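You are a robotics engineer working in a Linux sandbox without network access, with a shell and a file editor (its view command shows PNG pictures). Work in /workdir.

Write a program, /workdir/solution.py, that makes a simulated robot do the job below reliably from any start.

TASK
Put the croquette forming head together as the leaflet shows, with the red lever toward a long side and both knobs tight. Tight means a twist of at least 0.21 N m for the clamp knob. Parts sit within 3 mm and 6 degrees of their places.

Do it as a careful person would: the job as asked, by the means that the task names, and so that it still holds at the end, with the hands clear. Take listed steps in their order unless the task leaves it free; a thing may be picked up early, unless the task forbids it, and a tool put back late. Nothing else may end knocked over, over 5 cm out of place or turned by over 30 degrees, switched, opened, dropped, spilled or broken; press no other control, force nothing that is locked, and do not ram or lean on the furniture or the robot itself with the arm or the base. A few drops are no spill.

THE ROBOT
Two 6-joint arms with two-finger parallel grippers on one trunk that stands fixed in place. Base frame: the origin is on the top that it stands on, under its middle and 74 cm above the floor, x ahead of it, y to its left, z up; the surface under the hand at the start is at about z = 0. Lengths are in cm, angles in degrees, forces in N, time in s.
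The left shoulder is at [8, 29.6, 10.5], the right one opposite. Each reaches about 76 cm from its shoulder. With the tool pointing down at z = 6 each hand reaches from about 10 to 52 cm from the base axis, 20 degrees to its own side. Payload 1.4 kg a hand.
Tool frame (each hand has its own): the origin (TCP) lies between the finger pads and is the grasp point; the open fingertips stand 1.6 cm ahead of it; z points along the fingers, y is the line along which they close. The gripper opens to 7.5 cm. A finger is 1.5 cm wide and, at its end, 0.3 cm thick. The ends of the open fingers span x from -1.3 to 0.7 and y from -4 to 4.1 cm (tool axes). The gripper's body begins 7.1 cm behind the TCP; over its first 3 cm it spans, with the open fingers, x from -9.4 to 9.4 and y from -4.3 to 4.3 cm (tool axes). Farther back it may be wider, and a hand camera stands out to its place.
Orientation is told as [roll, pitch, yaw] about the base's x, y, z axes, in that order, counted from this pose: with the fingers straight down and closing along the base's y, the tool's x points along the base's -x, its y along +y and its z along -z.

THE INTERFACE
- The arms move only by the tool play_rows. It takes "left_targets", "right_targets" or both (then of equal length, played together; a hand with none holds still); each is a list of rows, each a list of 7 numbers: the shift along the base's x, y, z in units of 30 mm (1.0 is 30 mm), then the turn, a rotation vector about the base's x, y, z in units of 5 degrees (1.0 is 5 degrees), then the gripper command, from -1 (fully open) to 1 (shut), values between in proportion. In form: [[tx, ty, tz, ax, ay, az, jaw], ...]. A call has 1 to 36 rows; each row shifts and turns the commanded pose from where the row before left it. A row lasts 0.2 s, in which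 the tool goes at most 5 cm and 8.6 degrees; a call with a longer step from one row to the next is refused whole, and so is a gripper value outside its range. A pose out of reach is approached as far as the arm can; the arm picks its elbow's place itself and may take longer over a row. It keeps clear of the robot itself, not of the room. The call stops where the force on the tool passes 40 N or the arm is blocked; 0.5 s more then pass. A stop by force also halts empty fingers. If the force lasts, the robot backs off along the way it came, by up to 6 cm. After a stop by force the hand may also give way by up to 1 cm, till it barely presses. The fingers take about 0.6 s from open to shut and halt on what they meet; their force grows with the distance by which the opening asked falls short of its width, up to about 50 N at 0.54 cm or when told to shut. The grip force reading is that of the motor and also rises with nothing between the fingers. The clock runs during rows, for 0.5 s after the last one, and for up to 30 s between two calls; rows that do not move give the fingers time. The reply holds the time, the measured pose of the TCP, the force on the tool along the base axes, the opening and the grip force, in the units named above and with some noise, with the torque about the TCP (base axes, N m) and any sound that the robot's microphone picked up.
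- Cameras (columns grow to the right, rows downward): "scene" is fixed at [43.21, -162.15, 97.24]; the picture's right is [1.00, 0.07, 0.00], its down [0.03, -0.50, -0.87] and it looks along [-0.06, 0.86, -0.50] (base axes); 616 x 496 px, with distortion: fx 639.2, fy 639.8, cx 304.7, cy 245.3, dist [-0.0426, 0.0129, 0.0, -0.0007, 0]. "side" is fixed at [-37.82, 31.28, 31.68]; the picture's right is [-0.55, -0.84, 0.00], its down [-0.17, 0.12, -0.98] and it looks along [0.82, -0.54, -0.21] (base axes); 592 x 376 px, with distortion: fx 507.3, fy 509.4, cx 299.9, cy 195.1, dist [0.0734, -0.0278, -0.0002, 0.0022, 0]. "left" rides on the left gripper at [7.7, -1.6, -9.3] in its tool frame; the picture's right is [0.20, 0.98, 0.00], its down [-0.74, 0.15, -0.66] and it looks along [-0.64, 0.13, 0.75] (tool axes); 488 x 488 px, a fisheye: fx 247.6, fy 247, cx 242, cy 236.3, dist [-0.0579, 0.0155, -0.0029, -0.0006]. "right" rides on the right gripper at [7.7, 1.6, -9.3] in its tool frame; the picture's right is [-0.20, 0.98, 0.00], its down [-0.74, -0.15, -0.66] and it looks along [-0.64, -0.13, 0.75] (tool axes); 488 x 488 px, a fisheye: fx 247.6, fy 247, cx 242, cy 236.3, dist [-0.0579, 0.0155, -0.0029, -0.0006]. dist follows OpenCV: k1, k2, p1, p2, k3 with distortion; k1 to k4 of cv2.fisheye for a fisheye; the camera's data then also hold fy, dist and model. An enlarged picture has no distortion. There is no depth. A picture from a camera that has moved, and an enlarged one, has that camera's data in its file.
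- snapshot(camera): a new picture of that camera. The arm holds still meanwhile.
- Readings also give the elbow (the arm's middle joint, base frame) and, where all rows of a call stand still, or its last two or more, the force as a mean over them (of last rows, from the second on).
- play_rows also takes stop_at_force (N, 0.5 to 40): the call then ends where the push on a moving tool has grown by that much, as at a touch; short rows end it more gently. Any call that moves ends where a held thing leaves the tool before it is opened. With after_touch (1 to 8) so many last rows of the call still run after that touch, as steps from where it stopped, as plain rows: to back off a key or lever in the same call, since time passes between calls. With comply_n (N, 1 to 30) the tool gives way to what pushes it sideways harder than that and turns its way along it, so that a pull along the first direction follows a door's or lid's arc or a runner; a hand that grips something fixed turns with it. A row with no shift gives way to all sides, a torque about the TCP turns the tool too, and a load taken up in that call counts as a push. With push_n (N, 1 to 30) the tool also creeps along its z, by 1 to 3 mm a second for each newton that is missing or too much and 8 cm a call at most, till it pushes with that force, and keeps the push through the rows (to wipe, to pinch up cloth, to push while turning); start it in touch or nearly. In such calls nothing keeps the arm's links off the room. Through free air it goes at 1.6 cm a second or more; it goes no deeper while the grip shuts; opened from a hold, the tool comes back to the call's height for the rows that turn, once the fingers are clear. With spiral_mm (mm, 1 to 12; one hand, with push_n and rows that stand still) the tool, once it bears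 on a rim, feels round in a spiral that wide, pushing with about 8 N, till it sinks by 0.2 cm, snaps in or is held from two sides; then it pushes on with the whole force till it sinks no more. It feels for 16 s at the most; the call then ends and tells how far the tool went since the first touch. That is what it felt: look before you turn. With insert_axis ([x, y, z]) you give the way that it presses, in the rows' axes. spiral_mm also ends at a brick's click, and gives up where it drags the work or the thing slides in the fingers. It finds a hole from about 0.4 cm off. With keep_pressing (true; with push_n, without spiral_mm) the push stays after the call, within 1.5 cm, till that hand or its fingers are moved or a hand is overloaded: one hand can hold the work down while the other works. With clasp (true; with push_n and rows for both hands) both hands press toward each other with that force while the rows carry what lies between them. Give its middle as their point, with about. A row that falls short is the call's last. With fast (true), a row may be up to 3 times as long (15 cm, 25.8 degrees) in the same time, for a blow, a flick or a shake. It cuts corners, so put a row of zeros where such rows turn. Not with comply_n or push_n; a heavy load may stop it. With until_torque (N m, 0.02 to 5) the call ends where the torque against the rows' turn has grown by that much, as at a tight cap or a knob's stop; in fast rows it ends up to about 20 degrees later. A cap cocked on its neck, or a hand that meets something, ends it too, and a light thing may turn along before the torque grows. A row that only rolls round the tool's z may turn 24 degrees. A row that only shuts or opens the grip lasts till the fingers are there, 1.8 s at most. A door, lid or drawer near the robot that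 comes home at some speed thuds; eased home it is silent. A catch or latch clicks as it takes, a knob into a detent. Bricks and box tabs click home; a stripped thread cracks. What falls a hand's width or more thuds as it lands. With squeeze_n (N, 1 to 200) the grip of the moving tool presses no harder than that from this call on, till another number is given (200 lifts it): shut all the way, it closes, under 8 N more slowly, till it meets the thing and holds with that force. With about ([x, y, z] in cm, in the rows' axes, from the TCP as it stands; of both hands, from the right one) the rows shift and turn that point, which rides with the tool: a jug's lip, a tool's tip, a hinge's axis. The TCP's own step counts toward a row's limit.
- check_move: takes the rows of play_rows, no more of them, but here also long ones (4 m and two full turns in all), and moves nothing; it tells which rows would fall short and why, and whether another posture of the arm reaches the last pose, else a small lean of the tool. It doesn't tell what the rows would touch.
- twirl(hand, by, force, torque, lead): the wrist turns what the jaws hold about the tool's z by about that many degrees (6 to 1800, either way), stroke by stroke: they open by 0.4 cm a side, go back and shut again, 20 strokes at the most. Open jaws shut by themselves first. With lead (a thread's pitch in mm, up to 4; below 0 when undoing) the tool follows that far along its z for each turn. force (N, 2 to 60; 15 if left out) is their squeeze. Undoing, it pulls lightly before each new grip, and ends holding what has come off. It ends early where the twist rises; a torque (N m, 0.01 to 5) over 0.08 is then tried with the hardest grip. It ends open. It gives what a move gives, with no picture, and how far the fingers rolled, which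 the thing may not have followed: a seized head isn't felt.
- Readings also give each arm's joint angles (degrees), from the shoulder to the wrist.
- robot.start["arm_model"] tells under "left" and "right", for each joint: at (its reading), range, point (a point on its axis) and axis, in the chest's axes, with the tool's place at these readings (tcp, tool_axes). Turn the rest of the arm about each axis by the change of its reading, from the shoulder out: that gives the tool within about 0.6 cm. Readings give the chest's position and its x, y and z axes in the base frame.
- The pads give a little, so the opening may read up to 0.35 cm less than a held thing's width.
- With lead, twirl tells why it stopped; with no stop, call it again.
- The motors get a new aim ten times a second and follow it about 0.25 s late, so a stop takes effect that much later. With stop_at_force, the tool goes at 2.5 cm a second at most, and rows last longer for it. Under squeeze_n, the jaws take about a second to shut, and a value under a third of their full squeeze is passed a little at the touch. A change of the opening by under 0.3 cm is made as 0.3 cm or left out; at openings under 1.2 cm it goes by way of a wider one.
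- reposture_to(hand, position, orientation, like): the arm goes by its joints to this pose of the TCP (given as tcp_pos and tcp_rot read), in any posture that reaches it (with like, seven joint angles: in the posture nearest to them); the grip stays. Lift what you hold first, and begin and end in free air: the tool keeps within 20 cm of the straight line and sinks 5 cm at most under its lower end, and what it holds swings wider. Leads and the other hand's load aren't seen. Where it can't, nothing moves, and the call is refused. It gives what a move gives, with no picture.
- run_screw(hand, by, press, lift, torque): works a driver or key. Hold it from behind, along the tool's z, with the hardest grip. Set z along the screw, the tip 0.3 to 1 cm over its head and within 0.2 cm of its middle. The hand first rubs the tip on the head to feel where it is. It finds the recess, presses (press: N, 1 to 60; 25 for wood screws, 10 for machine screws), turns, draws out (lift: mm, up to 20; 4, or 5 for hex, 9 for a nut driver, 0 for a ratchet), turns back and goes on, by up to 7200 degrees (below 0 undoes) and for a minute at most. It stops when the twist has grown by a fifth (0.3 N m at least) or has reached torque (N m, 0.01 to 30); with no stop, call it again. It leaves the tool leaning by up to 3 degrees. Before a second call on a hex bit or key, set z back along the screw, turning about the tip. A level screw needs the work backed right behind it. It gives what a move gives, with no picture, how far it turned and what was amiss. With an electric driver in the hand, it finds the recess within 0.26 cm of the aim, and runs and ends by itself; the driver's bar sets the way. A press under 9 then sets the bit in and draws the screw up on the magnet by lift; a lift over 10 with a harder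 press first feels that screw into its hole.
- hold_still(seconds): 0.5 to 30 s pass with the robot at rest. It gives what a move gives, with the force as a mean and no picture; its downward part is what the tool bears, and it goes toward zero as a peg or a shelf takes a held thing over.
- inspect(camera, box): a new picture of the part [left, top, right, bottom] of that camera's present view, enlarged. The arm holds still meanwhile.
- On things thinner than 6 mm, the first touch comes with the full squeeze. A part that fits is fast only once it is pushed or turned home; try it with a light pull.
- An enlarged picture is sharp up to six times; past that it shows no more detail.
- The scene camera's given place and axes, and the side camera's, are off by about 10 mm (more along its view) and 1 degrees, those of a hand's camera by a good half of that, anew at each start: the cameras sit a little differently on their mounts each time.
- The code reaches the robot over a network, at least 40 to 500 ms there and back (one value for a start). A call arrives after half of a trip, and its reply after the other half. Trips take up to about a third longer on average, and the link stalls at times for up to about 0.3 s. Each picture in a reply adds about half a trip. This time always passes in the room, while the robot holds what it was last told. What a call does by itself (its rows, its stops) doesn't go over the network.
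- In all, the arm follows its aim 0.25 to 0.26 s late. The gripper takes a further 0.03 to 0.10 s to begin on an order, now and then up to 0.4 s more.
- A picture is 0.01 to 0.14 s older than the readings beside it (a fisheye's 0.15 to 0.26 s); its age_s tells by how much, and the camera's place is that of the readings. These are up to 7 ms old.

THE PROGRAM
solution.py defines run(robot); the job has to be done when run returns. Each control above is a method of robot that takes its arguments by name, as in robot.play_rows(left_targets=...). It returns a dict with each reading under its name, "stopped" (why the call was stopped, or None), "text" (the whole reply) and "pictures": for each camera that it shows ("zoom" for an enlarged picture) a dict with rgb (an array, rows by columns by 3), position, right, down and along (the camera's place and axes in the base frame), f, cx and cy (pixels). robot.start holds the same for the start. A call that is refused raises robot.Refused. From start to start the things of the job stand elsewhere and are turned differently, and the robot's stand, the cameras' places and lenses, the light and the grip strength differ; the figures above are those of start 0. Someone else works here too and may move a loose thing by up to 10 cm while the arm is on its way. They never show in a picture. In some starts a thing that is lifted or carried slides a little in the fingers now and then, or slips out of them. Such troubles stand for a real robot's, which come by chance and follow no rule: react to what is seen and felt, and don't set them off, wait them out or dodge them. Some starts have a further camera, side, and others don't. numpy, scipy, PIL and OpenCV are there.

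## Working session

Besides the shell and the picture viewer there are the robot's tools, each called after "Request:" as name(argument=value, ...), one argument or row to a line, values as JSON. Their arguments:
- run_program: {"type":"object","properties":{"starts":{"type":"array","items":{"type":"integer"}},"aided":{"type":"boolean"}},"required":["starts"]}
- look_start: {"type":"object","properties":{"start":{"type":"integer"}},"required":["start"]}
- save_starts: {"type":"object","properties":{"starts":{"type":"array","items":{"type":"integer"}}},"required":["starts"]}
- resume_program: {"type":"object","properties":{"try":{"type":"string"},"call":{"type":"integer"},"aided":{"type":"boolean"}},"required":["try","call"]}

Start 0 reads:
t: 0.0
left_tcp_pos: [29.93, 24.28, 12.26]
left_tcp_rot: [-0.1, 0.9, 0.0]
left_force: [-0.2, 0.5, 0.2]
left_ft_torque: [0.0, 0.0, 0.01]
left_grip_width: 7.51
left_finger_force: 0.1
left_joint angles: [11.2, 4.4, 0.0, 100.7, 75.8, 89.7, 11.3]
left_elbow: [10.02, 29.19, 36.79]
right_tcp_pos: [39.81, -29.69, 11.8]
right_tcp_rot: [0.2, 2.0, -0.1]
right_force: [0.2, -0.5, 0.9]
right_ft_torque: [-0.03, -0.02, -0.01]
right_grip_width: 7.51
right_finger_force: 0.0
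right_joint angles: [0.3, 26.6, 0.0, 73.6, 81.8, 89.8, 0.5]
right_elbow: [19.8, -29.89, 34.12]
chest position: [0.0, 0.0, 10.51]
chest axes: [[1.0, 0.0, 0.0], [0.0, 1.0, 0.0], [0.0, 0.0, 1.0]]
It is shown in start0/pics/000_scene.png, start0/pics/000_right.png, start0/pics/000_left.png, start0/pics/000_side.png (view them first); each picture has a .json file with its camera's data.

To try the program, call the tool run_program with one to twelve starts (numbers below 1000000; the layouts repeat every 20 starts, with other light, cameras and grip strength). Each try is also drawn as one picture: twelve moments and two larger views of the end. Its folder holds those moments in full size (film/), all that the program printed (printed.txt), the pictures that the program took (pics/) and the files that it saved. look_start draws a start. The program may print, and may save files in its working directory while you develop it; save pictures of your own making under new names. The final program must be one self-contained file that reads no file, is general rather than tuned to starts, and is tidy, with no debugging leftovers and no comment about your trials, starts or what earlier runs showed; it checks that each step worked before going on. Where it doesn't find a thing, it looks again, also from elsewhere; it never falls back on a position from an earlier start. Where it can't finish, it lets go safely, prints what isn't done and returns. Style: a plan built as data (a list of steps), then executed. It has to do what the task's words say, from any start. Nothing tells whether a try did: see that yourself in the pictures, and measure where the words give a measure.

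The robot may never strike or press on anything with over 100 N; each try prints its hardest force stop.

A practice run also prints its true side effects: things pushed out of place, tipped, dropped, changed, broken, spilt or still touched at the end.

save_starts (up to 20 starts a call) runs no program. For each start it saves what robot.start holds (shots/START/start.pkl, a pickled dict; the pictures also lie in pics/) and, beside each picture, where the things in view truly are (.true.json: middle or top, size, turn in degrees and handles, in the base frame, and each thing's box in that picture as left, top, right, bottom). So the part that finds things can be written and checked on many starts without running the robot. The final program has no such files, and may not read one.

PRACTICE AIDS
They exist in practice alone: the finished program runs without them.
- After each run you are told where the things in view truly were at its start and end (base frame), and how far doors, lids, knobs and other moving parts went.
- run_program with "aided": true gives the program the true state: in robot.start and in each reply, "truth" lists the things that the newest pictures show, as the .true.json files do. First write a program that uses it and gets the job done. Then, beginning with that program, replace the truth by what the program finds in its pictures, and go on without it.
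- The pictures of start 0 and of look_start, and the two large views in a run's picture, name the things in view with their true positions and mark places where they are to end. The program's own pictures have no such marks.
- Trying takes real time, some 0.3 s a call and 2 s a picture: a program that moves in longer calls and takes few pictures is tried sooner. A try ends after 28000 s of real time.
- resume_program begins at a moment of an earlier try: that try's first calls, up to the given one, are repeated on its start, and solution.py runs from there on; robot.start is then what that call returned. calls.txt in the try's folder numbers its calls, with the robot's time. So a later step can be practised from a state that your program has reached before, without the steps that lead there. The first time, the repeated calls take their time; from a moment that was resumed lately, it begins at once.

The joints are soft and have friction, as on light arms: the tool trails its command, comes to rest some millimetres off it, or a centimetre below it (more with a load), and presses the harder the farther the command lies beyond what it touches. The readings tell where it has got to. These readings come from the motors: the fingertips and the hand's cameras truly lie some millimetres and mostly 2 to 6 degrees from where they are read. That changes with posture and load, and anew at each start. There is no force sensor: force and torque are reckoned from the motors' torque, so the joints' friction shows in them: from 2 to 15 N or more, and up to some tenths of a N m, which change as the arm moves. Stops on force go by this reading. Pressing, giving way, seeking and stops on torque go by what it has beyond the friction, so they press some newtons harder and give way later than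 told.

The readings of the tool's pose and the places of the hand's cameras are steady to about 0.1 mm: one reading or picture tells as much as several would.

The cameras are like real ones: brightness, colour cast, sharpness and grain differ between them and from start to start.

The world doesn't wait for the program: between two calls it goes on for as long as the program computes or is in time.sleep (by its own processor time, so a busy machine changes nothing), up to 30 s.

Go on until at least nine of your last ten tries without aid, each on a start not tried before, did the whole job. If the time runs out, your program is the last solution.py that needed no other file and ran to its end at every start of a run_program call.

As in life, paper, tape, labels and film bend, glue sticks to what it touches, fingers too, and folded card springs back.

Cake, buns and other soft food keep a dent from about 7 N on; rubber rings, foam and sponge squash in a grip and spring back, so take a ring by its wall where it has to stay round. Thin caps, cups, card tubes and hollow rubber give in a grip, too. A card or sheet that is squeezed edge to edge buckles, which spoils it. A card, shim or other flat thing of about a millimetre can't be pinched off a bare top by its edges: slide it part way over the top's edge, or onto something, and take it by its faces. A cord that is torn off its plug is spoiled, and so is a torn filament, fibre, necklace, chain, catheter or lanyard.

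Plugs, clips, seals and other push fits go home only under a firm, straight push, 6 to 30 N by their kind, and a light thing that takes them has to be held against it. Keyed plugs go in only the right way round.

```bash
cd /workdir; ls -laR . | head -50; cat start0/pics/*.json | head -150
```

```text
.:
total 16
drwxr-xr-x  4 agent agent 4096 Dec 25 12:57 .
drwxr-xr-x 22 root  root  4096 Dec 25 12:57 ..
drwxr-xr-x  2 agent agent 4096 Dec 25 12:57 pics
drwxr-xr-x  3 agent agent 4096 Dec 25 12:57 start0

./pics:
total 8
drwxr-xr-x 2 agent agent 4096 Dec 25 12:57 .
drwxr-xr-x 4 agent agent 4096 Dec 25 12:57 ..

./start0:
total 12
drwxr-xr-x 3 agent agent 4096 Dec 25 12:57 .
drwxr-xr-x 4 agent agent 4096 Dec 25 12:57 ..
drwxr-xr-x 2 agent agent 4096 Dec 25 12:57 pics

./start0/pics:
total 1496
drwxr-xr-x 2 agent agent   4096 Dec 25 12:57 .
drwxr-xr-x 3 agent agent   4096 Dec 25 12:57 ..
-rw-r--r-- 1 agent agent    272 Jan  1  1970 000_left.json
-rw-r--r-- 1 agent agent 309263 Jan  1  1970 000_left.png
-rw-r--r-- 1 agent agent    275 Jan  1  1970 000_right.json
-rw-r--r-- 1 agent agent 369951 Jan  1  1970 000_right.png
-rw-r--r-- 1 agent agent    271 Jan  1  1970 000_scene.json
-rw-r--r-- 1 agent agent 452611 Jan  1  1970 000_scene.png
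-rw-r--r-- 1 agent agent    275 Jan  1  1970 000_side.json
-rw-r--r-- 1 agent agent 367959 Jan  1  1970 000_side.png
{"position": [22.35, 22.61, 21.81], "right": [-0.2035, 0.9791, 0.0011], "down": [0.7484, 0.1548, 0.645], "along": [0.6313, 0.1321, -0.7643], "f": 247.6, "cx": 242.0, "cy": 236.3, "fy": 247.0, "dist": [-0.0579, 0.0155, -0.0029, -0.0006], "model": "fisheye", "age_s": 0.207}{"position": [32.44, -28.15, 21.56], "right": [0.2052, 0.9787, -0.0042], "down": [0.7605, -0.1568, 0.6301], "along": [0.616, -0.1324, -0.7766], "f": 247.6, "cx": 242.0, "cy": 236.3, "fy": 247.0, "dist": [-0.0579, 0.0155, -0.0029, -0.0006], "model": "fisheye", "age_s": 0.183}{"position": [43.21, -162.15, 97.24], "right": [0.9978, 0.0666, 0.0], "down": [0.0333, -0.4997, -0.8656], "along": [-0.0576, 0.8637, -0.5008], "f": 639.2, "cx": 304.7, "cy": 245.3, "fy": 639.8, "dist": [-0.0426, 0.0129, 0.0, -0.0007, 0], "model": "radial", "age_s": 0.06}{"position": [-37.82, 31.28, 31.68], "right": [-0.5501, -0.8351, 0.0], "down": [-0.1748, 0.1152, -0.9778], "along": [0.8166, -0.538, -0.2094], "f": 507.3, "cx": 299.9, "cy": 195.1, "fy": 509.4, "dist": [0.0734, -0.0278, -0.0002, 0.0022, 0], "model": "radial", "age_s": 0.083}
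```

View /workdir/start0/pics/000_scene.png

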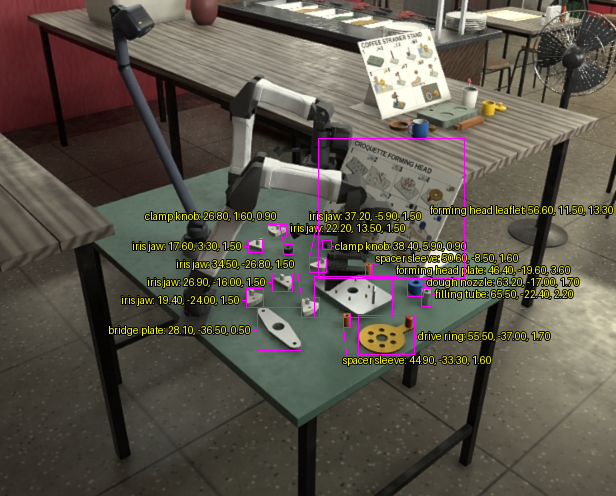

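View /workdir/start0/pics/000_right.png

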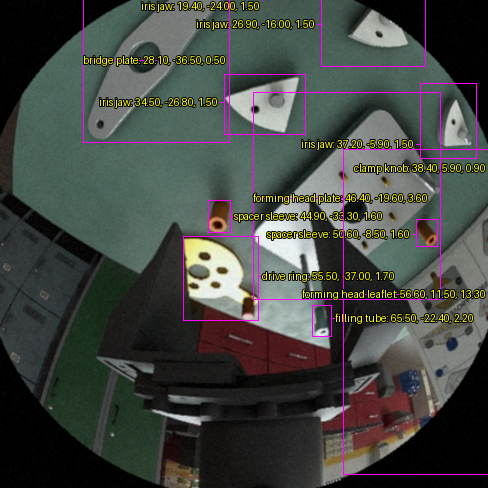

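View /workdir/start0/pics/000_left.png

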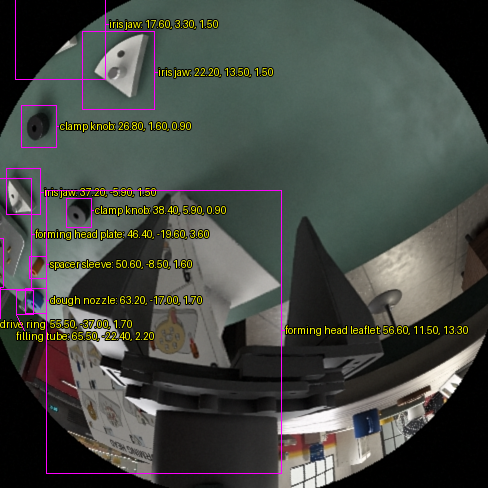

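View /workdir/start0/pics/000_side.png

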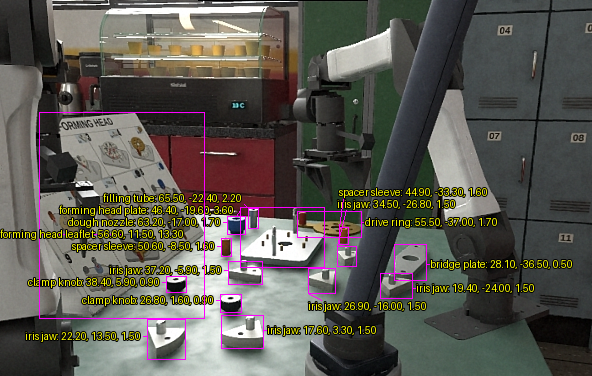

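Request:
save_starts(
  starts=[0,1,2,3,4,5,6,7,8,9,10,11,12,13,14,15,16,17,18,19],
)

```text
shots/0: start.pkl, pics/000_scene.true.json, pics/000_right.true.json, pics/000_left.true.json, pics/000_side.true.json
shots/1: start.pkl, pics/000_scene.true.json, pics/000_right.true.json, pics/000_left.true.json, pics/000_side.true.json
shots/2: start.pkl, pics/000_scene.true.json, pics/000_right.true.json, pics/000_left.true.json, pics/000_side.true.json
shots/3: start.pkl, pics/000_scene.true.json, pics/000_right.true.json, pics/000_left.true.json, pics/000_side.true.json
shots/4: start.pkl, pics/000_scene.true.json, pics/000_right.true.json, pics/000_left.true.json, pics/000_side.true.json
shots/5: start.pkl, pics/000_scene.true.json, pics/000_right.true.json, pics/000_left.true.json, pics/000_side.true.json
shots/6: start.pkl, pics/000_scene.true.json, pics/000_right.true.json, pics/000_left.true.json, pics/000_side.true.json
shots/7: start.pkl, pics/000_scene.true.json, pics/000_right.true.json, pics/000_left.true.json, pics/000_side.true.json
shots/8: start.pkl, pics/000_scene.true.json, pics/000_right.true.json, pics/000_left.true.json, pics/000_side.true.json
shots/9: start.pkl, pics/000_scene.true.json, pics/000_right.true.json, pics/000_left.true.json, pics/000_side.true.json
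shots/10: start.pkl, pics/000_scene.true.json, pics/000_right.true.json, pics/000_left.true.json, pics/000_side.true.json
shots/11: start.pkl, pics/000_scene.true.json, pics/000_right.true.json, pics/000_left.true.json, pics/000_side.true.json
shots/12: start.pkl, pics/000_scene.true.json, pics/000_right.true.json, pics/000_left.true.json, pics/000_side.true.json
shots/13: start.pkl, pics/000_scene.true.json, pics/000_right.true.json, pics/000_left.true.json, pics/000_side.true.json
shots/14: start.pkl, pics/000_scene.true.json, pics/000_right.true.json, pics/000_left.true.json, pics/000_side.true.json
shots/15: start.pkl, pics/000_scene.true.json, pics/000_right.true.json, pics/000_left.true.json, pics/000_side.true.json
shots/16: start.pkl, pics/000_scene.true.json, pics/000_right.true.json, pics/000_left.true.json, pics/000_side.true.json
shots/17: start.pkl, pics/000_scene.true.json, pics/000_right.true.json, pics/000_left.true.json, pics/000_side.true.json
shots/18: start.pkl, pics/000_scene.true.json, pics/000_right.true.json, pics/000_left.true.json, pics/000_side.true.json
shots/19: start.pkl, pics/000_scene.true.json, pics/000_right.true.json, pics/000_left.true.json, pics/000_side.true.json
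```

```bash
cd /workdir; nproc; free -g; python3 -c "import numpy, scipy, cv2, PIL, sys; print(sys.version, numpy.__version__, scipy.__version__, cv2.__version__, PIL.__version__)"; pip list 2>/dev/null
```

```text
2
               total        used        free      shared  buff/cache   available
Mem:               3           0           3           0           0           3
Swap:              0           0           0
3.13.15 (main, Aug  5 2026, 12:25:43) [GCC 15.3.0] 2.3.5 1.16.1 4.12.0 12.3.0
```

```bash
cd /workdir; ls -R shots/0; cat shots/0/pics/000_scene.true.json; echo; python3 -c "
import pickle
s=pickle.load(open('shots/0/start.pkl','rb'))
for k,v in s.items():
    if k=='pictures':
        for c,p in v.items(): print(c,{a:(b if a!='rgb' else b.shape) for a,b in p.items()})
    else: print(k,repr(v))
"
```

```text
shots/0:
pics
start.pkl

shots/0/pics:
000_left.json
000_left.png
000_left.true.json
000_right.json
000_right.png
000_right.true.json
000_scene.json
000_scene.png
000_scene.true.json
000_side.json
000_side.png
000_side.true.json
{"time_s": 0.0, "things": [{"name": "forming head plate", "centre": [46.4, -19.6, 3.6], "size": [19.0, 13.0, 7.2], "yaw": -47.0, "tilt": 0, "foot_top_z": [0.0, 7.2], "box": [314, 276, 392, 317]}, {"name": "iris jaw", "centre": [26.9, -16.0, 1.5], "size": [5.6, 5.5, 3.0], "yaw": -10.0, "tilt": 0, "foot_top_z": [0.0, 3.0], "box": [272, 273, 292, 291]}, {"name": "iris jaw", "centre": [22.2, 13.5, 1.5], "size": [5.6, 5.5, 3.0], "yaw": -157.0, "tilt": 0, "foot_top_z": [0.0, 3.0], "box": [267, 224, 286, 237]}, {"name": "iris jaw", "centre": [34.5, -26.8, 1.5], "size": [5.6, 5.5, 3.0], "yaw": -51.0, "tilt": 0, "foot_top_z": [0.0, 3.0], "box": [301, 297, 319, 317]}, {"name": "iris jaw", "centre": [19.4, -24.0, 1.5], "size": [5.6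, 5.5, 3.0], "yaw": -50.0, "tilt": 0, "foot_top_z": [0.0, 3.0], "box": [246, 288, 263, 307]}, {"name": "iris jaw", "centre": [37.2, -5.9, 1.5], "size": [5.6, 5.5, 3.0], "yaw": -114.0, "tilt": 0, "foot_top_z": [0.0, 3.0], "box": [309, 257, 326, 272]}, {"name": "iris jaw", "centre": [17.6, 3.3, 1.5], "size": [5.6, 5.5, 3.0], "yaw": 127.0, "tilt": 0, "foot_top_z": [0.0, 3.0], "box": [248, 239, 262, 252]}, {"name": "drive ring", "centre": [55.5, -37.0, 1.7], "size": [11.2, 15.5, 3.4], "yaw": 128.0, "tilt": 0, "foot_top_z": [0.0, 3.4], "box": [358, 315, 414, 354]}, {"name": "bridge plate", "centre": [28.1, -36.5, 0.5], "size": [18.8, 5.6, 1.0], "yaw": -54.0, "tilt": 0, "foot_top_z": [0.0, 1.0], "box": [257, 307, 301, 350]}, {"name": "dough nozzle", "centre": [63.2, -17.0, 1.7], "size": [4.0, 4.0, 3.4], "yaw": -35.0, "tilt": 0, "foot_top_z": [0.0, 3.4], "box": [407, 278, 423, 296]}, {"name": "filling tube", "centre": [65.5, -22.4, 2.2], "size": [2.4, 2.4, 4.4], "yaw": -57.0, "tilt": 0, "foot_top_z": [0.0, 4.4], "box": [421, 288, 431, 306]}, {"name": "spacer sleeve", "centre": [50.6, -8.5, 1.6], "size": [1.8, 1.7, 3.2], "yaw": -139.0, "tilt": 0, "foot_top_z": [0.0, 3.2], "box": [365, 263, 372, 275]}, {"name": "spacer sleeve", "centre": [44.9, -33.3, 1.6], "size": [1.8, 1.7, 3.2], "yaw": 29.0, "tilt": 0, "foot_top_z": [0.0, 3.2], "box": [343, 313, 350, 327]}, {"name": "clamp knob", "centre": [38.4, 5.9, 0.9], "size": [3.0, 3.0, 1.8], "yaw": 59.0, "tilt": 0, "foot_top_z": [0.0, 1.8], "box": [322, 240, 331, 249]}, {"name": "clamp knob", "centre": [26.8, 1.6, 0.9], "size": [3.0, 3.0, 1.8], "yaw": 175.0, "tilt": 0, "foot_top_z": [0.0, 1.8], "box": [283, 244, 293, 254]}, {"name": "forming head leaflet", "centre": [56.6, 11.5, 13.3], "size": [42.0, 19.3, 26.5], "yaw": -44.0, "tilt": 0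, "foot_top_z": [0.0, 26.5], "box": [318, 138, 464, 278]}]}
stopped None
text 't: 0.0\nleft_tcp_pos: [29.93, 24.28, 12.26]\nleft_tcp_rot: [-0.1, 0.9, 0.0]\nleft_force: [-0.2, 0.5, 0.2]\nleft_ft_torque: [0.0, 0.0, 0.01]\nleft_grip_width: 7.51\nleft_finger_force: 0.1\nleft_joint angles: [11.2, 4.4, 0.0, 100.7, 75.8, 89.7, 11.3]\nleft_elbow: [10.02, 29.19, 36.79]\nright_tcp_pos: [39.81, -29.69, 11.8]\nright_tcp_rot: [0.2, 2.0, -0.1]\nright_force: [0.2, -0.5, 0.9]\nright_ft_torque: [-0.03, -0.02, -0.01]\nright_grip_width: 7.51\nright_finger_force: 0.0\nright_joint angles: [0.3, 26.6, 0.0, 73.6, 81.8, 89.8, 0.5]\nright_elbow: [19.8, -29.89, 34.12]\nchest position: [0.0, 0.0, 10.51]\nchest axes: [[1.0, 0.0, 0.0], [0.0, 1.0, 0.0], [0.0, 0.0, 1.0]]'
t 0.0
left_tcp_pos [29.93, 24.28, 12.26]
left_tcp_rot [-0.1, 0.9, 0.0]
left_force [-0.2, 0.5, 0.2]
left_ft_torque [0.0, 0.0, 0.01]
left_grip_width 7.51
left_finger_force 0.1
left_joint angles [11.2, 4.4, 0.0, 100.7, 75.8, 89.7, 11.3]
left_elbow [10.02, 29.19, 36.79]
right_tcp_pos [39.81, -29.69, 11.8]
right_tcp_rot [0.2, 2.0, -0.1]
right_force [0.2, -0.5, 0.9]
right_ft_torque [-0.03, -0.02, -0.01]
right_grip_width 7.51
right_finger_force 0.0
right_joint angles [0.3, 26.6, 0.0, 73.6, 81.8, 89.8, 0.5]
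right_elbow [19.8, -29.89, 34.12]
chest position [0.0, 0.0, 10.51]
chest axes [[1.0, 0.0, 0.0], [0.0, 1.0, 0.0], [0.0, 0.0, 1.0]]
scene {'position': array([  43.21, -162.15,   97.24]), 'right': array([0.9978, 0.0666, 0.    ]), 'down': array([ 0.0333, -0.4997, -0.8656]), 'along': array([-0.0576,  0.8637, -0.5008]), 'f': 639.2, 'cx': 304.7, 'cy': 245.3, 'fy': 639.8, 'dist': array([-0.0426,  0.0129,  0.    , -0.0007,  0.    ]), 'model': 'radial', 'age_s': 0.06, 'rgb': (496, 616, 3)}
right {'position': array([ 32.44, -28.15,  21.56]), 'right': array([ 0.2052,  0.9787, -0.0042]), 'down': array([ 0.7605, -0.1568,  0.6301]), 'along': array([ 0.616 , -0.1324, -0.7766]), 'f': 247.6, 'cx': 242.0, 'cy': 236.3, 'fy': 247.0, 'dist': array([-0.0579,  0.0155, -0.0029, -0.0006]), 'model': 'fisheye', 'age_s': 0.183, 'rgb': (488, 488, 3)}
left {'position': array([22.35, 22.61, 21.81]), 'right': array([-0.2035,  0.9791,  0.0011]), 'down': array([0.7484, 0.1548, 0.645 ]), 'along': array([ 0.6313,  0.1321, -0.7643]), 'f': 247.6, 'cx': 242.0, 'cy': 236.3, 'fy': 247.0, 'dist': array([-0.0579,  0.0155, -0.0029, -0.0006]), 'model': 'fisheye', 'age_s': 0.207, 'rgb': (488, 488, 3)}
side {'position': array([-37.82,  31.28,  31.68]), 'right': array([-0.5501, -0.8351,  0.    ]), 'down': array([-0.1748,  0.1152, -0.9778]), 'along': array([ 0.8166, -0.538 , -0.2094]), 'f': 507.3, 'cx': 299.9, 'cy': 195.1, 'fy': 509.4, 'dist': array([ 0.0734, -0.0278, -0.0002,  0.0022,  0.    ]), 'model': 'radial', 'age_s': 0.083, 'rgb': (376, 592, 3)}
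arm_model {'left': {'at': [11.23, 4.44, 0.0, 100.66, 75.75, 89.73, 11.26], 'range': [[-148.0, 173.0], [-88.0, 118.0], [0.0, 0.0], [2.0, 175.0], [-88.0, 88.0], [2.0, 178.0], [-118.0, 118.0]], 'point': [[6.0, 30.0, -4.09], [7.96, 29.61, 0.0], [7.96, 29.61, 0.0], [9.97, 29.21, 26.32], [34.7, 24.3, 25.73], [38.47, 23.55, 18.27], [34.54, 24.32, 14.8]], 'axis': [[0.0, 0.0, -1.0], [0.1948, 0.9809, 0.0], [0.0, 0.0, 0.0], [0.1948, 0.9809, 0.0], [0.1948, 0.9809, 0.0], [0.9807, -0.1947, -0.0149], [0.0156, 0.0017, 0.9999]], 'slides': [False, False, False, False, False, False, False], 'tcp': [29.93, 24.29, 1.77], 'tool_axes': [[-0.9999, -0.0004, 0.0156], [-0.0005, 1.0, -0.0017], [-0.0156, -0.0017, -0.9999]]}, 'right': {'at': [0.35, 26.65, 0.0, 73.57, 81.79, 89.79, 0.48], 'range': [[-148.0, 173.0], [-88.0, 118.0], [0.0, 0.0], [2.0, 175.0], [-88.0, 88.0], [2.0, 178.0], [-118.0, 118.0]], 'point': [[6.0, -30.0, -4.09], [8.0, -29.99, 0.0], [8.0, -29.99, 0.0], [19.84, -29.91, 23.6], [45.02, -29.76, 25.16], [48.7, -29.74, 17.62], [44.63, -29.75, 14.23]], 'axis': [[0.0, 0.0, 1.0], [-0.0061, 1.0, 0.0], [0.0, 0.0, 0.0], [-0.0061, 1.0, 0.0], [-0.0061, 1.0, 0.0], [-0.9994, -0.0061, 0.0351], [-0.0351, 0.0034, -0.9994]], 'slides': [False, False, False, False, False, False, False], 'tcp': [39.78, -29.7, 1.3], 'tool_axes': [[-0.9994, 0.0024, 0.0351], [0.0025, 1.0, 0.0033], [-0.0351, 0.0034, -0.9994]]}}
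```

```bash
cd /workdir; cat > solution.py <<'E'
import numpy as np
def run(robot):
    print(robot.start.keys())
    r=robot.inspect(camera="scene", box=[330,130,470,280])
    print(r['text']); print({k:{a:(b if a!='rgb' else b.shape) for a,b in p.items()} for k,p in r['pictures'].items()})
    robot.inspect(camera="scene", box=[345,140,465,210])
    robot.inspect(camera="scene", box=[310,265,400,325])
    robot.inspect(camera="scene", box=[340,300,430,360])
    robot.inspect(camera="scene", box=[240,270,330,355])
    robot.inspect(camera="side", box=[30,110,210,300])
    robot.inspect(camera="side", box=[220,190,330,280])
    robot.inspect(camera="side", box=[140,270,270,370])
    robot.inspect(camera="right", box=[220,70,320,150])
    print(dir(robot))
E
python3 - <<'E'
from PIL import Image
W=Image.new('RGB',(616*3,496*2))
for k in range(4):
    for i in range(6):
        s=k*6+i
        if s<20: W.paste(Image.open(f'/workdir/shots/{s}/pics/000_scene.png'),((i%3)*616,(i//3)*496))
    W.save(f'/workdir/pics/scenes{k}.png')
E
```

```text
(no output)
```

Request:
run_program(
  starts=[0],
  aided=true,
)

```text
start 0: the program ran to its end; ended at 1 s after 9 calls; force stops 0; side effects: none; picture: runs/002_start0/film.png
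truly, at the start (base frame, cm): forming head plate middle [46.4, -19.6, 3.6], turned -47.0 degrees; iris jaw middle [26.9, -16.0, 1.5], turned -10.0 degrees; iris jaw middle [22.2, 13.5, 1.5], turned -157.0 degrees; iris jaw middle [34.5, -26.8, 1.5], turned -51.0 degrees; iris jaw middle [19.4, -24.0, 1.5], turned -50.0 degrees; iris jaw middle [37.2, -5.9, 1.5], turned -114.0 degrees; iris jaw middle [17.6, 3.3, 1.5], turned 127.0 degrees; drive ring middle [55.5, -37.0, 1.7], turned 128.0 degrees; bridge plate middle [28.1, -36.5, 0.5], turned -54.0 degrees; dough nozzle middle [63.2, -17.0, 1.7], turned -35.0 degrees; filling tube middle [65.5, -22.4, 2.2], turned -57.0 degrees; spacer sleeve middle [50.6, -8.5, 1.6], turned -139.0 degrees; spacer sleeve middle [44.9, -33.3, 1.6], turned 29.0 degrees; clamp knob middle [38.4, 5.9, 0.9], turned 59.0 degrees; clamp knob middle [26.8, 1.6, 0.9], turned 175.0 degrees; forming head leaflet middle [56.6, 11.5, 13.3], turned -44.0 degrees
truly, at the end (base frame, cm): forming head plate middle [46.4, -19.6, 3.6], turned -47.0 degrees; iris jaw middle [26.9, -16.0, 1.5], turned -10.0 degrees; iris jaw middle [22.2, 13.5, 1.5], turned -157.0 degrees; iris jaw middle [34.5, -26.8, 1.5], turned -51.0 degrees; iris jaw middle [19.4, -24.0, 1.5], turned -50.0 degrees; iris jaw middle [37.2, -5.9, 1.5], turned -114.0 degrees; iris jaw middle [17.6, 3.3, 1.5], turned 127.0 degrees; drive ring middle [55.5, -37.0, 1.7], turned 128.0 degrees; bridge plate middle [28.1, -36.5, 0.5], turned -54.0 degrees; dough nozzle middle [63.2, -17.0, 1.7], turned -35.0 degrees; filling tube middle [65.5, -22.4, 2.2], turned -57.0 degrees; spacer sleeve middle [50.6, -8.5, 1.6], turned -139.0 degrees; spacer sleeve middle [44.9, -33.3,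 1.6], turned 29.0 degrees; clamp knob middle [38.4, 5.9, 0.9], turned 59.0 degrees; clamp knob middle [26.8, 1.6, 0.9], turned 175.0 degrees; forming head leaflet middle [56.6, 11.5, 13.3], turned -44.0 degrees
dict_keys(['stopped', 'text', 't', 'left_tcp_pos', 'left_tcp_rot', 'left_force', 'left_ft_torque', 'left_grip_width', 'left_finger_force', 'left_joint angles', 'left_elbow', 'right_tcp_pos', 'right_tcp_rot', 'right_force', 'right_ft_torque', 'right_grip_width', 'right_finger_force', 'right_joint angles', 'right_elbow', 'chest position', 'chest axes', 'truth', 'pictures', 'arm_model'])
3.33 times; it has an f, cx and cy of its own
{'zoom': {'position': array([  43.21, -162.15,   97.24]), 'right': array([0.9978, 0.0666, 0.    ]), 'down': array([ 0.0333, -0.4997, -0.8656]), 'along': array([-0.0576,  0.8637, -0.5008]), 'f': 2126.1, 'cx': -10.5, 'cy': 384.7, 'age_s': 0.083, 'rgb': (500, 616, 3)}}
['Refused', '__class__', '__delattr__', '__dict__', '__dir__', '__doc__', '__eq__', '__firstlineno__', '__format__', '__ge__', '__getattr__', '__getattribute__', '__getstate__', '__gt__', '__hash__', '__init__', '__init_subclass__', '__le__', '__lt__', '__module__', '__ne__', '__new__', '__reduce__', '__reduce_ex__', '__repr__', '__setattr__', '__sizeof__', '__static_attributes__', '__str__', '__subclasshook__', '__weakref__', '_answer', '_n', 'start']
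```

View /workdir/pics/scenes0.png

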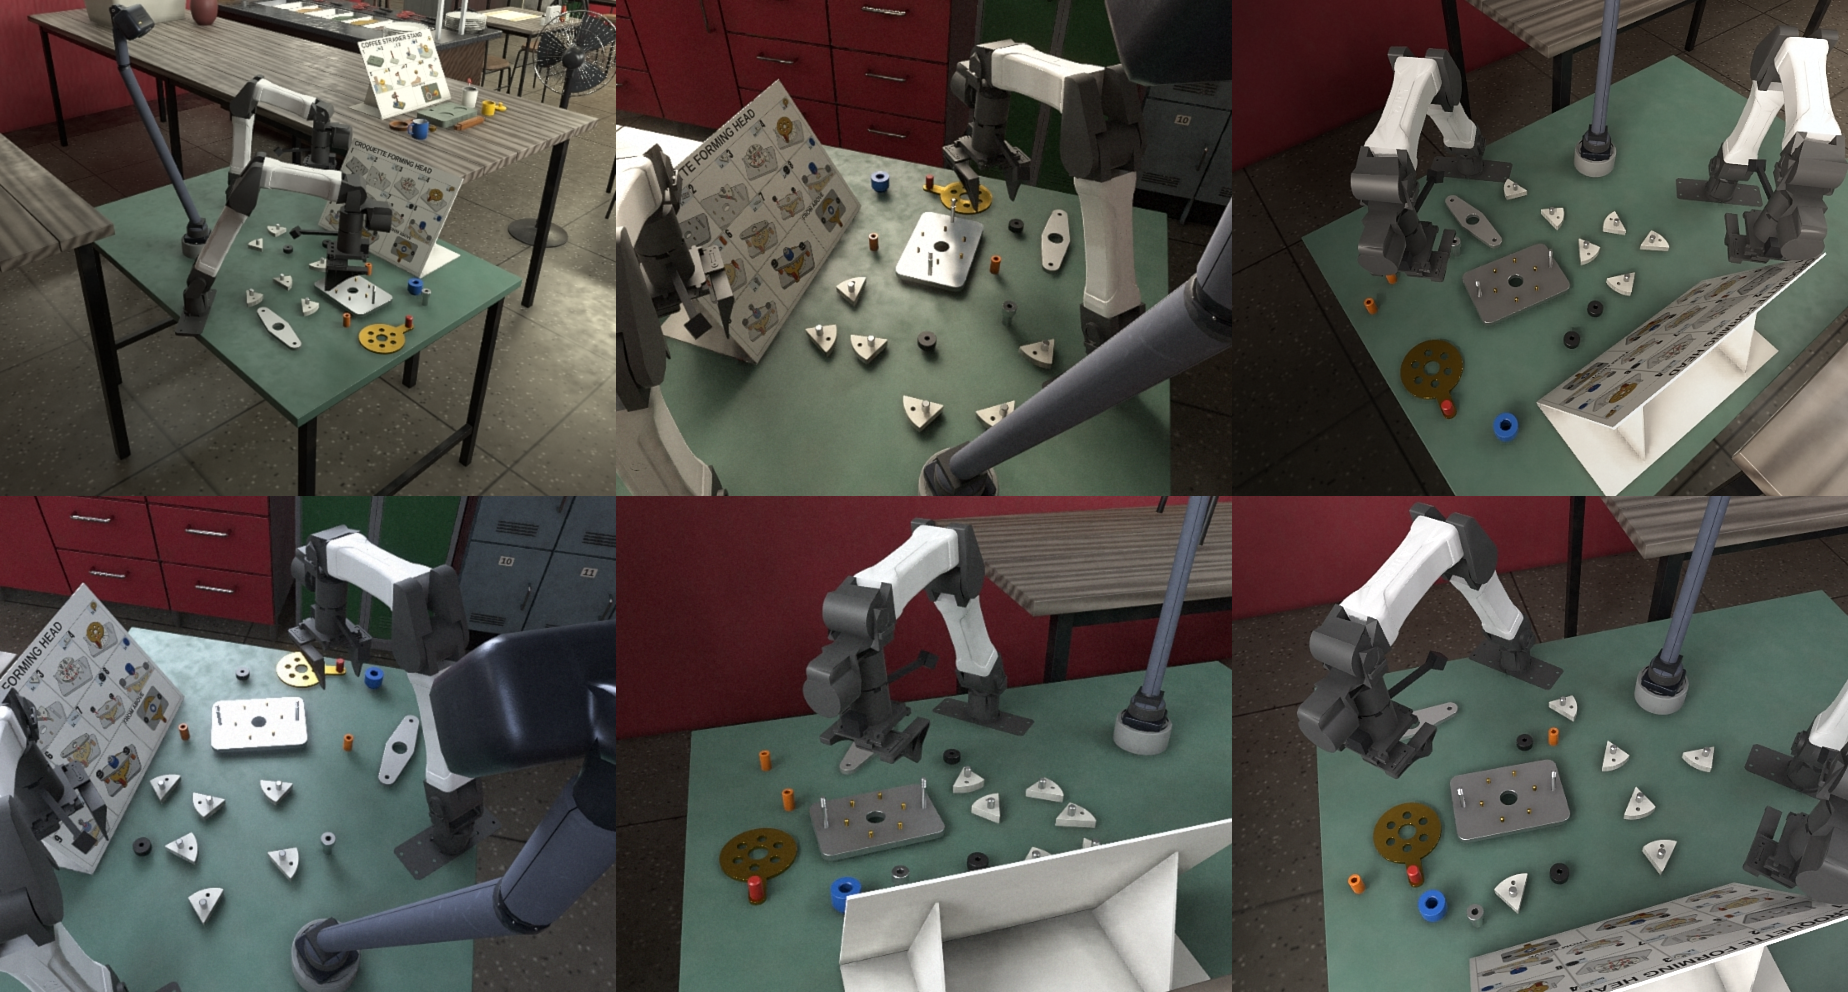

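```bash
cd /workdir; ls runs/002_start0 runs/002_start0/*/; cat runs/002_start0/calls.txt; python3 - <<'E'
import json,glob
for s in range(20):
    th={}
    for f in glob.glob(f'/workdir/shots/{s}/pics/*.true.json'):
        for t in json.load(open(f))['things']:
            th[(t['name'],tuple(t['centre']))]=t
    print(s,len(th))
    print('   ','; '.join(f"{k[0].split()[-1][:4] if 'head plate' not in k[0] else 'BASE'}({t['centre'][0]:.0f},{t['centre'][1]:.0f},{t['yaw']:.0f})" for k,t in sorted(th.items())))
    print('   ',{k[0].split()[0]:t['size'] for k,t in th.items()} if s<4 else '')
E
```

```text
runs/002_start0:
calls.txt
film
film.png
pics
printed.txt
solution.py

runs/002_start0/film/:
00_0s.png
01_0s.png
02_0s.png
03_0s.png
04_0s.png
05_0s.png
06_1s.png
07_1s.png
08_1s.png
09_1s.png
10_1s.png
11_1s.png

runs/002_start0/pics/:
000_left.json
000_left.png
000_right.json
000_right.png
000_scene.json
000_scene.png
000_side.json
000_side.png
001_zoom.json
001_zoom.png
002_zoom.json
002_zoom.png
003_zoom.json
003_zoom.png
004_zoom.json
004_zoom.png
005_zoom.json
005_zoom.png
006_zoom.json
006_zoom.png
007_zoom.json
007_zoom.png
008_zoom.json
008_zoom.png
009_zoom.json
009_zoom.png
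1 0.1 s inspect
2 0.2 s inspect
3 0.4 s inspect
4 0.5 s inspect
5 0.7 s inspect
6 0.8 s inspect
7 0.9 s inspect
8 1.1 s inspect
9 1.2 s inspect
0 16
    plat(28,-36,-54); knob(27,2,175); knob(38,6,59); nozz(63,-17,-35); ring(56,-37,128); tube(66,-22,-57); leaf(57,12,-44); BASE(46,-20,-47); jaw(18,3,127); jaw(19,-24,-50); jaw(22,14,-157); jaw(27,-16,-10); jaw(34,-27,-51); jaw(37,-6,-114); slee(45,-33,29); slee(51,-8,-139)
    {'forming': [42.0, 19.3, 26.5], 'iris': [5.6, 5.5, 3.0], 'drive': [11.2, 15.5, 3.4], 'bridge': [18.8, 5.6, 1.0], 'dough': [4.0, 4.0, 3.4], 'filling': [2.4, 2.4, 4.4], 'spacer': [1.8, 1.7, 3.2], 'clamp': [3.0, 3.0, 1.8]}
1 16
    plat(35,-42,-44); knob(24,-8,-16); knob(42,-37,-32); nozz(66,-18,-145); ring(57,-32,131); tube(22,-22,-55); leaf(54,10,-45); BASE(42,-20,-44); jaw(8,-12,111); jaw(13,-2,78); jaw(14,-24,109); jaw(27,1,85); jaw(32,7,-135); jaw(39,-1,-12); slee(33,-27,145); slee(49,-9,158)
    {'forming': [42.0, 19.3, 26.5], 'iris': [5.6, 5.5, 3.0], 'drive': [11.2, 15.5, 3.4], 'bridge': [18.8, 5.6, 1.0], 'dough': [4.0, 4.0, 3.4], 'filling': [2.4, 2.4, 4.4], 'spacer': [1.8, 1.7, 3.2], 'clamp': [3.0, 3.0, 1.8]}
2 16
    plat(23,-26,49); knob(42,3,-163); knob(49,-1,59); nozz(67,-11,17); ring(60,-25,125); tube(32,-27,-80); leaf(54,16,-46); BASE(38,-14,-56); jaw(12,-18,-93); jaw(19,-8,74); jaw(20,6,-125); jaw(24,14,123); jaw(28,-0,39); jaw(35,8,-38); slee(40,-39,-29); slee(48,-41,-107)
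    {'forming': [42.0, 19.3, 26.5], 'iris': [5.6, 5.5, 3.0], 'drive': [11.2, 15.5, 3.4], 'bridge': [18.8, 5.6, 1.0], 'dough': [4.0, 4.0, 3.4], 'filling': [2.4, 2.4, 4.4], 'spacer': [1.8, 1.7, 3.2], 'clamp': [3.0, 3.0, 1.8]}
3 16
    plat(26,-35,-56); knob(32,16,51); knob(61,-18,67); nozz(44,-42,77); ring(55,-32,-35); tube(15,-10,80); leaf(54,17,-45); BASE(46,-14,-117); jaw(17,11,-27); jaw(17,-3,-142); jaw(28,10,-120); jaw(30,-10,81); jaw(34,2,74); jaw(42,8,-30); slee(32,-27,-62); slee(52,-0,-73)
    {'forming': [42.0, 19.3, 26.5], 'iris': [5.6, 5.5, 3.0], 'drive': [11.2, 15.5, 3.4], 'bridge': [18.8, 5.6, 1.0], 'dough': [4.0, 4.0, 3.4], 'filling': [2.4, 2.4, 4.4], 'spacer': [1.8, 1.7, 3.2], 'clamp': [3.0, 3.0, 1.8]}
4 16
    plat(27,-44,7); knob(24,-28,165); knob(46,-12,172); nozz(61,-24,-49); ring(61,-40,131); tube(56,-19,-61); leaf(62,2,-45); BASE(45,-30,-43); jaw(25,-10,133); jaw(28,-23,39); jaw(30,-4,144); jaw(34,-16,-124); jaw(36,2,52); jaw(42,-5,151); slee(42,-56,146); slee(48,-45,-179)
    
5 16
    plat(30,-39,147); knob(24,-17,156); knob(44,0,142); nozz(58,-13,174); ring(51,-24,137); tube(56,-7,28); leaf(54,17,-45); BASE(36,-14,-48); jaw(11,13,-18); jaw(13,-15,110); jaw(19,-2,46); jaw(26,6,35); jaw(34,13,-151); jaw(50,-4,-133); slee(21,-13,-107); slee(61,-26,93)
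    
6 16
    plat(25,-32,32); knob(18,-10,127); knob(62,-8,-105); nozz(34,-36,19); ring(55,-28,-112); tube(43,5,-135); leaf(52,16,-45); BASE(40,-12,-40); jaw(12,2,91); jaw(21,12,-67); jaw(24,-19,144); jaw(28,-1,24); jaw(33,13,-152); jaw(50,-5,48); slee(38,-26,-47); slee(49,-39,-97)
    
7 16
    plat(38,-30,-44); knob(31,-0,-65); knob(52,-44,-62); nozz(66,-16,-114); ring(63,-34,-100); tube(55,-4,3); leaf(58,12,-44); BASE(46,-17,-37); jaw(18,-33,-95); jaw(23,-21,-139); jaw(30,-11,-156); jaw(32,11,-103); jaw(40,-2,-40); jaw(61,-12,-135); slee(36,-37,129); slee(46,-42,-120)
    
8 16
    plat(40,-29,-40); knob(38,-39,-1); knob(74,-20,152); nozz(51,-41,78); ring(63,-32,141); tube(21,-6,62); leaf(59,10,-44); BASE(51,-19,-42); jaw(17,-25,140); jaw(25,-16,-21); jaw(30,13,167); jaw(35,-10,39); jaw(36,4,114); jaw(44,-0,165); slee(38,-47,-98); slee(51,-49,-25)
    
9 16
    plat(30,-22,-42); knob(24,-26,-179); knob(27,19,167); nozz(61,-11,92); ring(55,-25,135); tube(51,-3,-109); leaf(54,17,-45); BASE(42,-12,-34); jaw(9,-12,85); jaw(16,-20,-102); jaw(19,2,92); jaw(22,-10,38); jaw(28,8,-60); jaw(42,7,-127); slee(43,-32,106); slee(50,-35,38)
    
10 16
    plat(32,-26,-42); knob(34,15,-49); knob(54,-8,-73); nozz(47,-29,-104); ring(61,-20,145); tube(48,-5,50); leaf(54,16,-45); BASE(39,-14,-43); jaw(13,-14,-173); jaw(16,-5,-137); jaw(20,18,43); jaw(27,-4,29); jaw(30,6,161); jaw(42,4,-37); slee(27,-43,157); slee(56,-32,-150)
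    
11 16
    plat(31,-19,-43); knob(29,-36,93); knob(58,-9,10); nozz(36,-40,-131); ring(57,-26,129); tube(41,2,-105); leaf(54,15,-45); BASE(41,-12,-44); jaw(15,-18,-92); jaw(16,13,-90); jaw(19,-4,-154); jaw(26,9,12); jaw(28,-1,-151); jaw(50,-2,-33); slee(23,-33,107); slee(44,-32,-84)
    
12 16
    plat(24,-35,64); knob(47,-8,46); knob(56,-14,-155); nozz(64,-16,-82); ring(52,-36,119); tube(7,-4,38); leaf(48,13,-48); BASE(42,-20,-45); jaw(15,-7,177); jaw(18,7,-16); jaw(21,-19,-142); jaw(25,-12,91); jaw(30,2,44); jaw(41,-3,-35); slee(27,-43,-140); slee(34,-38,-156)
    
13 16
    plat(25,-30,-26); knob(44,3,112); knob(49,0,43); nozz(47,-33,-33); ring(59,-20,-40); tube(16,16,165); leaf(54,16,-45); BASE(40,-14,-48); jaw(9,-8,54); jaw(15,4,-151); jaw(27,-1,72); jaw(29,16,-75); jaw(36,5,-52); jaw(52,-7,122); slee(32,-45,-66); slee(53,-30,110)
    
14 16
    plat(28,-36,-20); knob(48,-0,114); knob(52,-5,30); nozz(62,-9,-143); ring(58,-23,142); tube(28,18,114); leaf(53,18,-45); BASE(41,-14,-48); jaw(10,-7,-150); jaw(14,2,153); jaw(16,-23,-10); jaw(28,-3,170); jaw(31,11,46); jaw(41,8,-17); slee(26,-16,151); slee(44,-29,2)
    
15 16
    plat(37,-34,-45); knob(45,-45,-153); knob(50,-16,-22); nozz(47,-10,-25); ring(58,-35,135); tube(25,-8,-133); leaf(54,8,-44); BASE(44,-24,-40); jaw(14,-25,54); jaw(14,-2,19); jaw(26,-24,-139); jaw(26,-42,-179); jaw(29,-15,-148); jaw(39,-3,-169); slee(54,-21,-21); slee(68,-38,-116)
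    
16 16
    plat(35,-37,-17); knob(19,-9,110); knob(19,-24,50); nozz(61,-10,-95); ring(55,-27,138); tube(48,2,97); leaf(51,20,-46); BASE(40,-14,-56); jaw(10,5,-46); jaw(12,-4,-13); jaw(20,1,136); jaw(23,21,160); jaw(23,9,-138); jaw(36,10,-3); slee(24,-18,46); slee(65,-6,10)
    
17 16
    plat(31,-30,-48); knob(20,7,-58); knob(58,-15,44); nozz(49,-9,-138); ring(63,-28,-45); tube(43,-7,33); leaf(54,10,-45); BASE(42,-23,-51); jaw(12,-18,-114); jaw(18,-34,-22); jaw(24,-8,-85); jaw(29,4,78); jaw(30,-47,11); jaw(37,-2,-29); slee(32,-40,43); slee(40,-42,108)
    
18 16
    plat(29,-29,-44); knob(46,-2,-40); knob(51,-19,-24); nozz(62,-23,141); ring(58,-32,-134); tube(69,-18,-7); leaf(54,10,-45); BASE(39,-22,-45); jaw(11,-18,-8); jaw(11,-3,38); jaw(21,-36,29); jaw(23,-11,-110); jaw(30,8,103); jaw(35,-4,69); slee(46,-34,-23); slee(50,-42,76)
    
19 16
    plat(30,-33,-131); knob(31,-43,-171); knob(54,-13,-106); nozz(61,-9,-47); ring(55,-26,134); tube(31,-21,-77); leaf(52,20,-45); BASE(40,-14,-49); jaw(14,-6,-161); jaw(18,9,82); jaw(22,-27,-159); jaw(28,18,153); jaw(32,1,40); jaw(44,5,81); slee(40,-41,-10); slee(52,-8,-145)
    
```

View /workdir/runs/002_start0/pics/001_zoom.png

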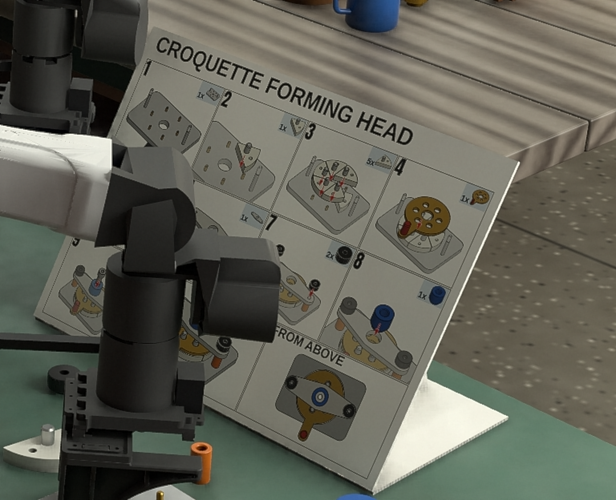

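View /workdir/runs/002_start0/pics/003_zoom.png

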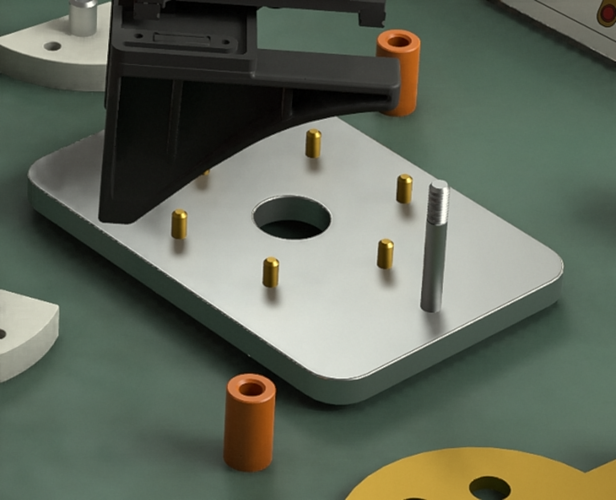

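View /workdir/pics/scenes1.png

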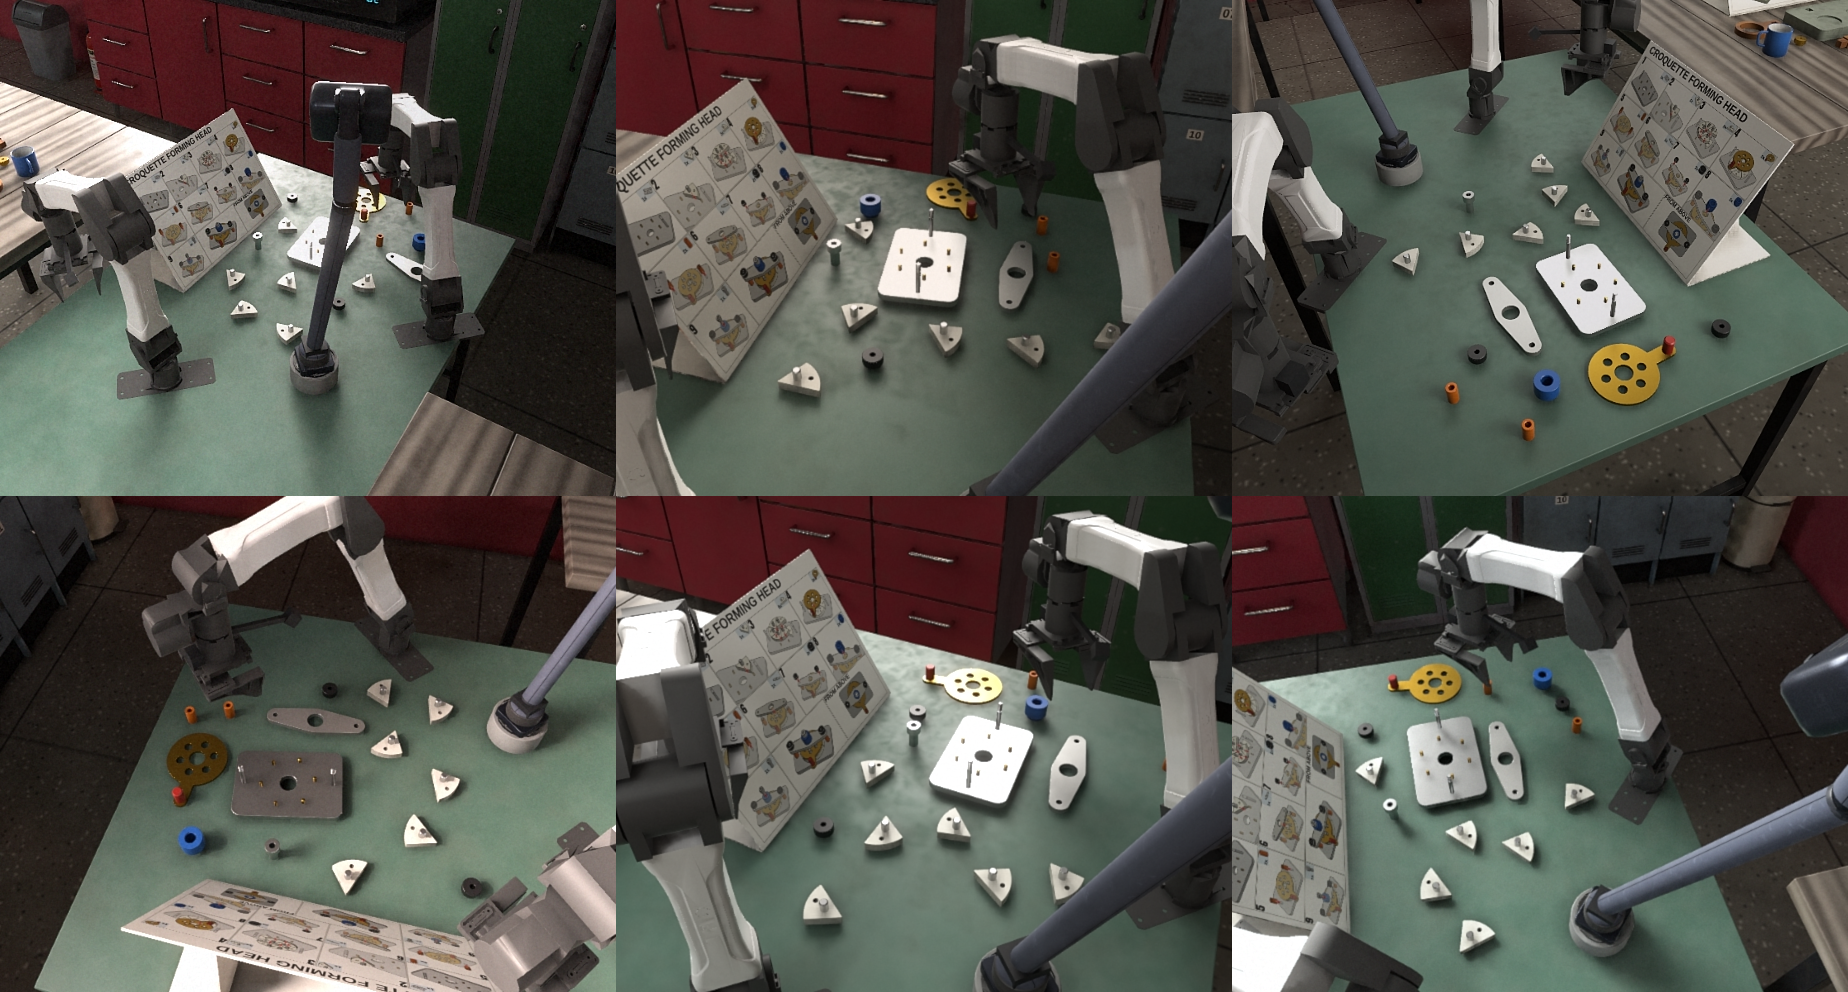

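```bash
cd /workdir; cat > solution.py <<'E'
import numpy as np
def run(robot):
    for b in [[345,30,565,290],[380,55,470,135],[440,80,540,190],[470,110,560,200],[360,100,450,180],[345,130,430,215],[400,130,490,220],[390,175,480,260],[430,190,520,280],
      [270,210,330,260],[215,220,265,265],[350,330,450,410],[240,270,320,360],[295,360,340,405],[220,180,255,220],[225,335,265,370],[295,230,410,340],[200,375,240,410]]:
        robot.inspect(camera="scene", box=b)
E
```

```text
(no output)
```

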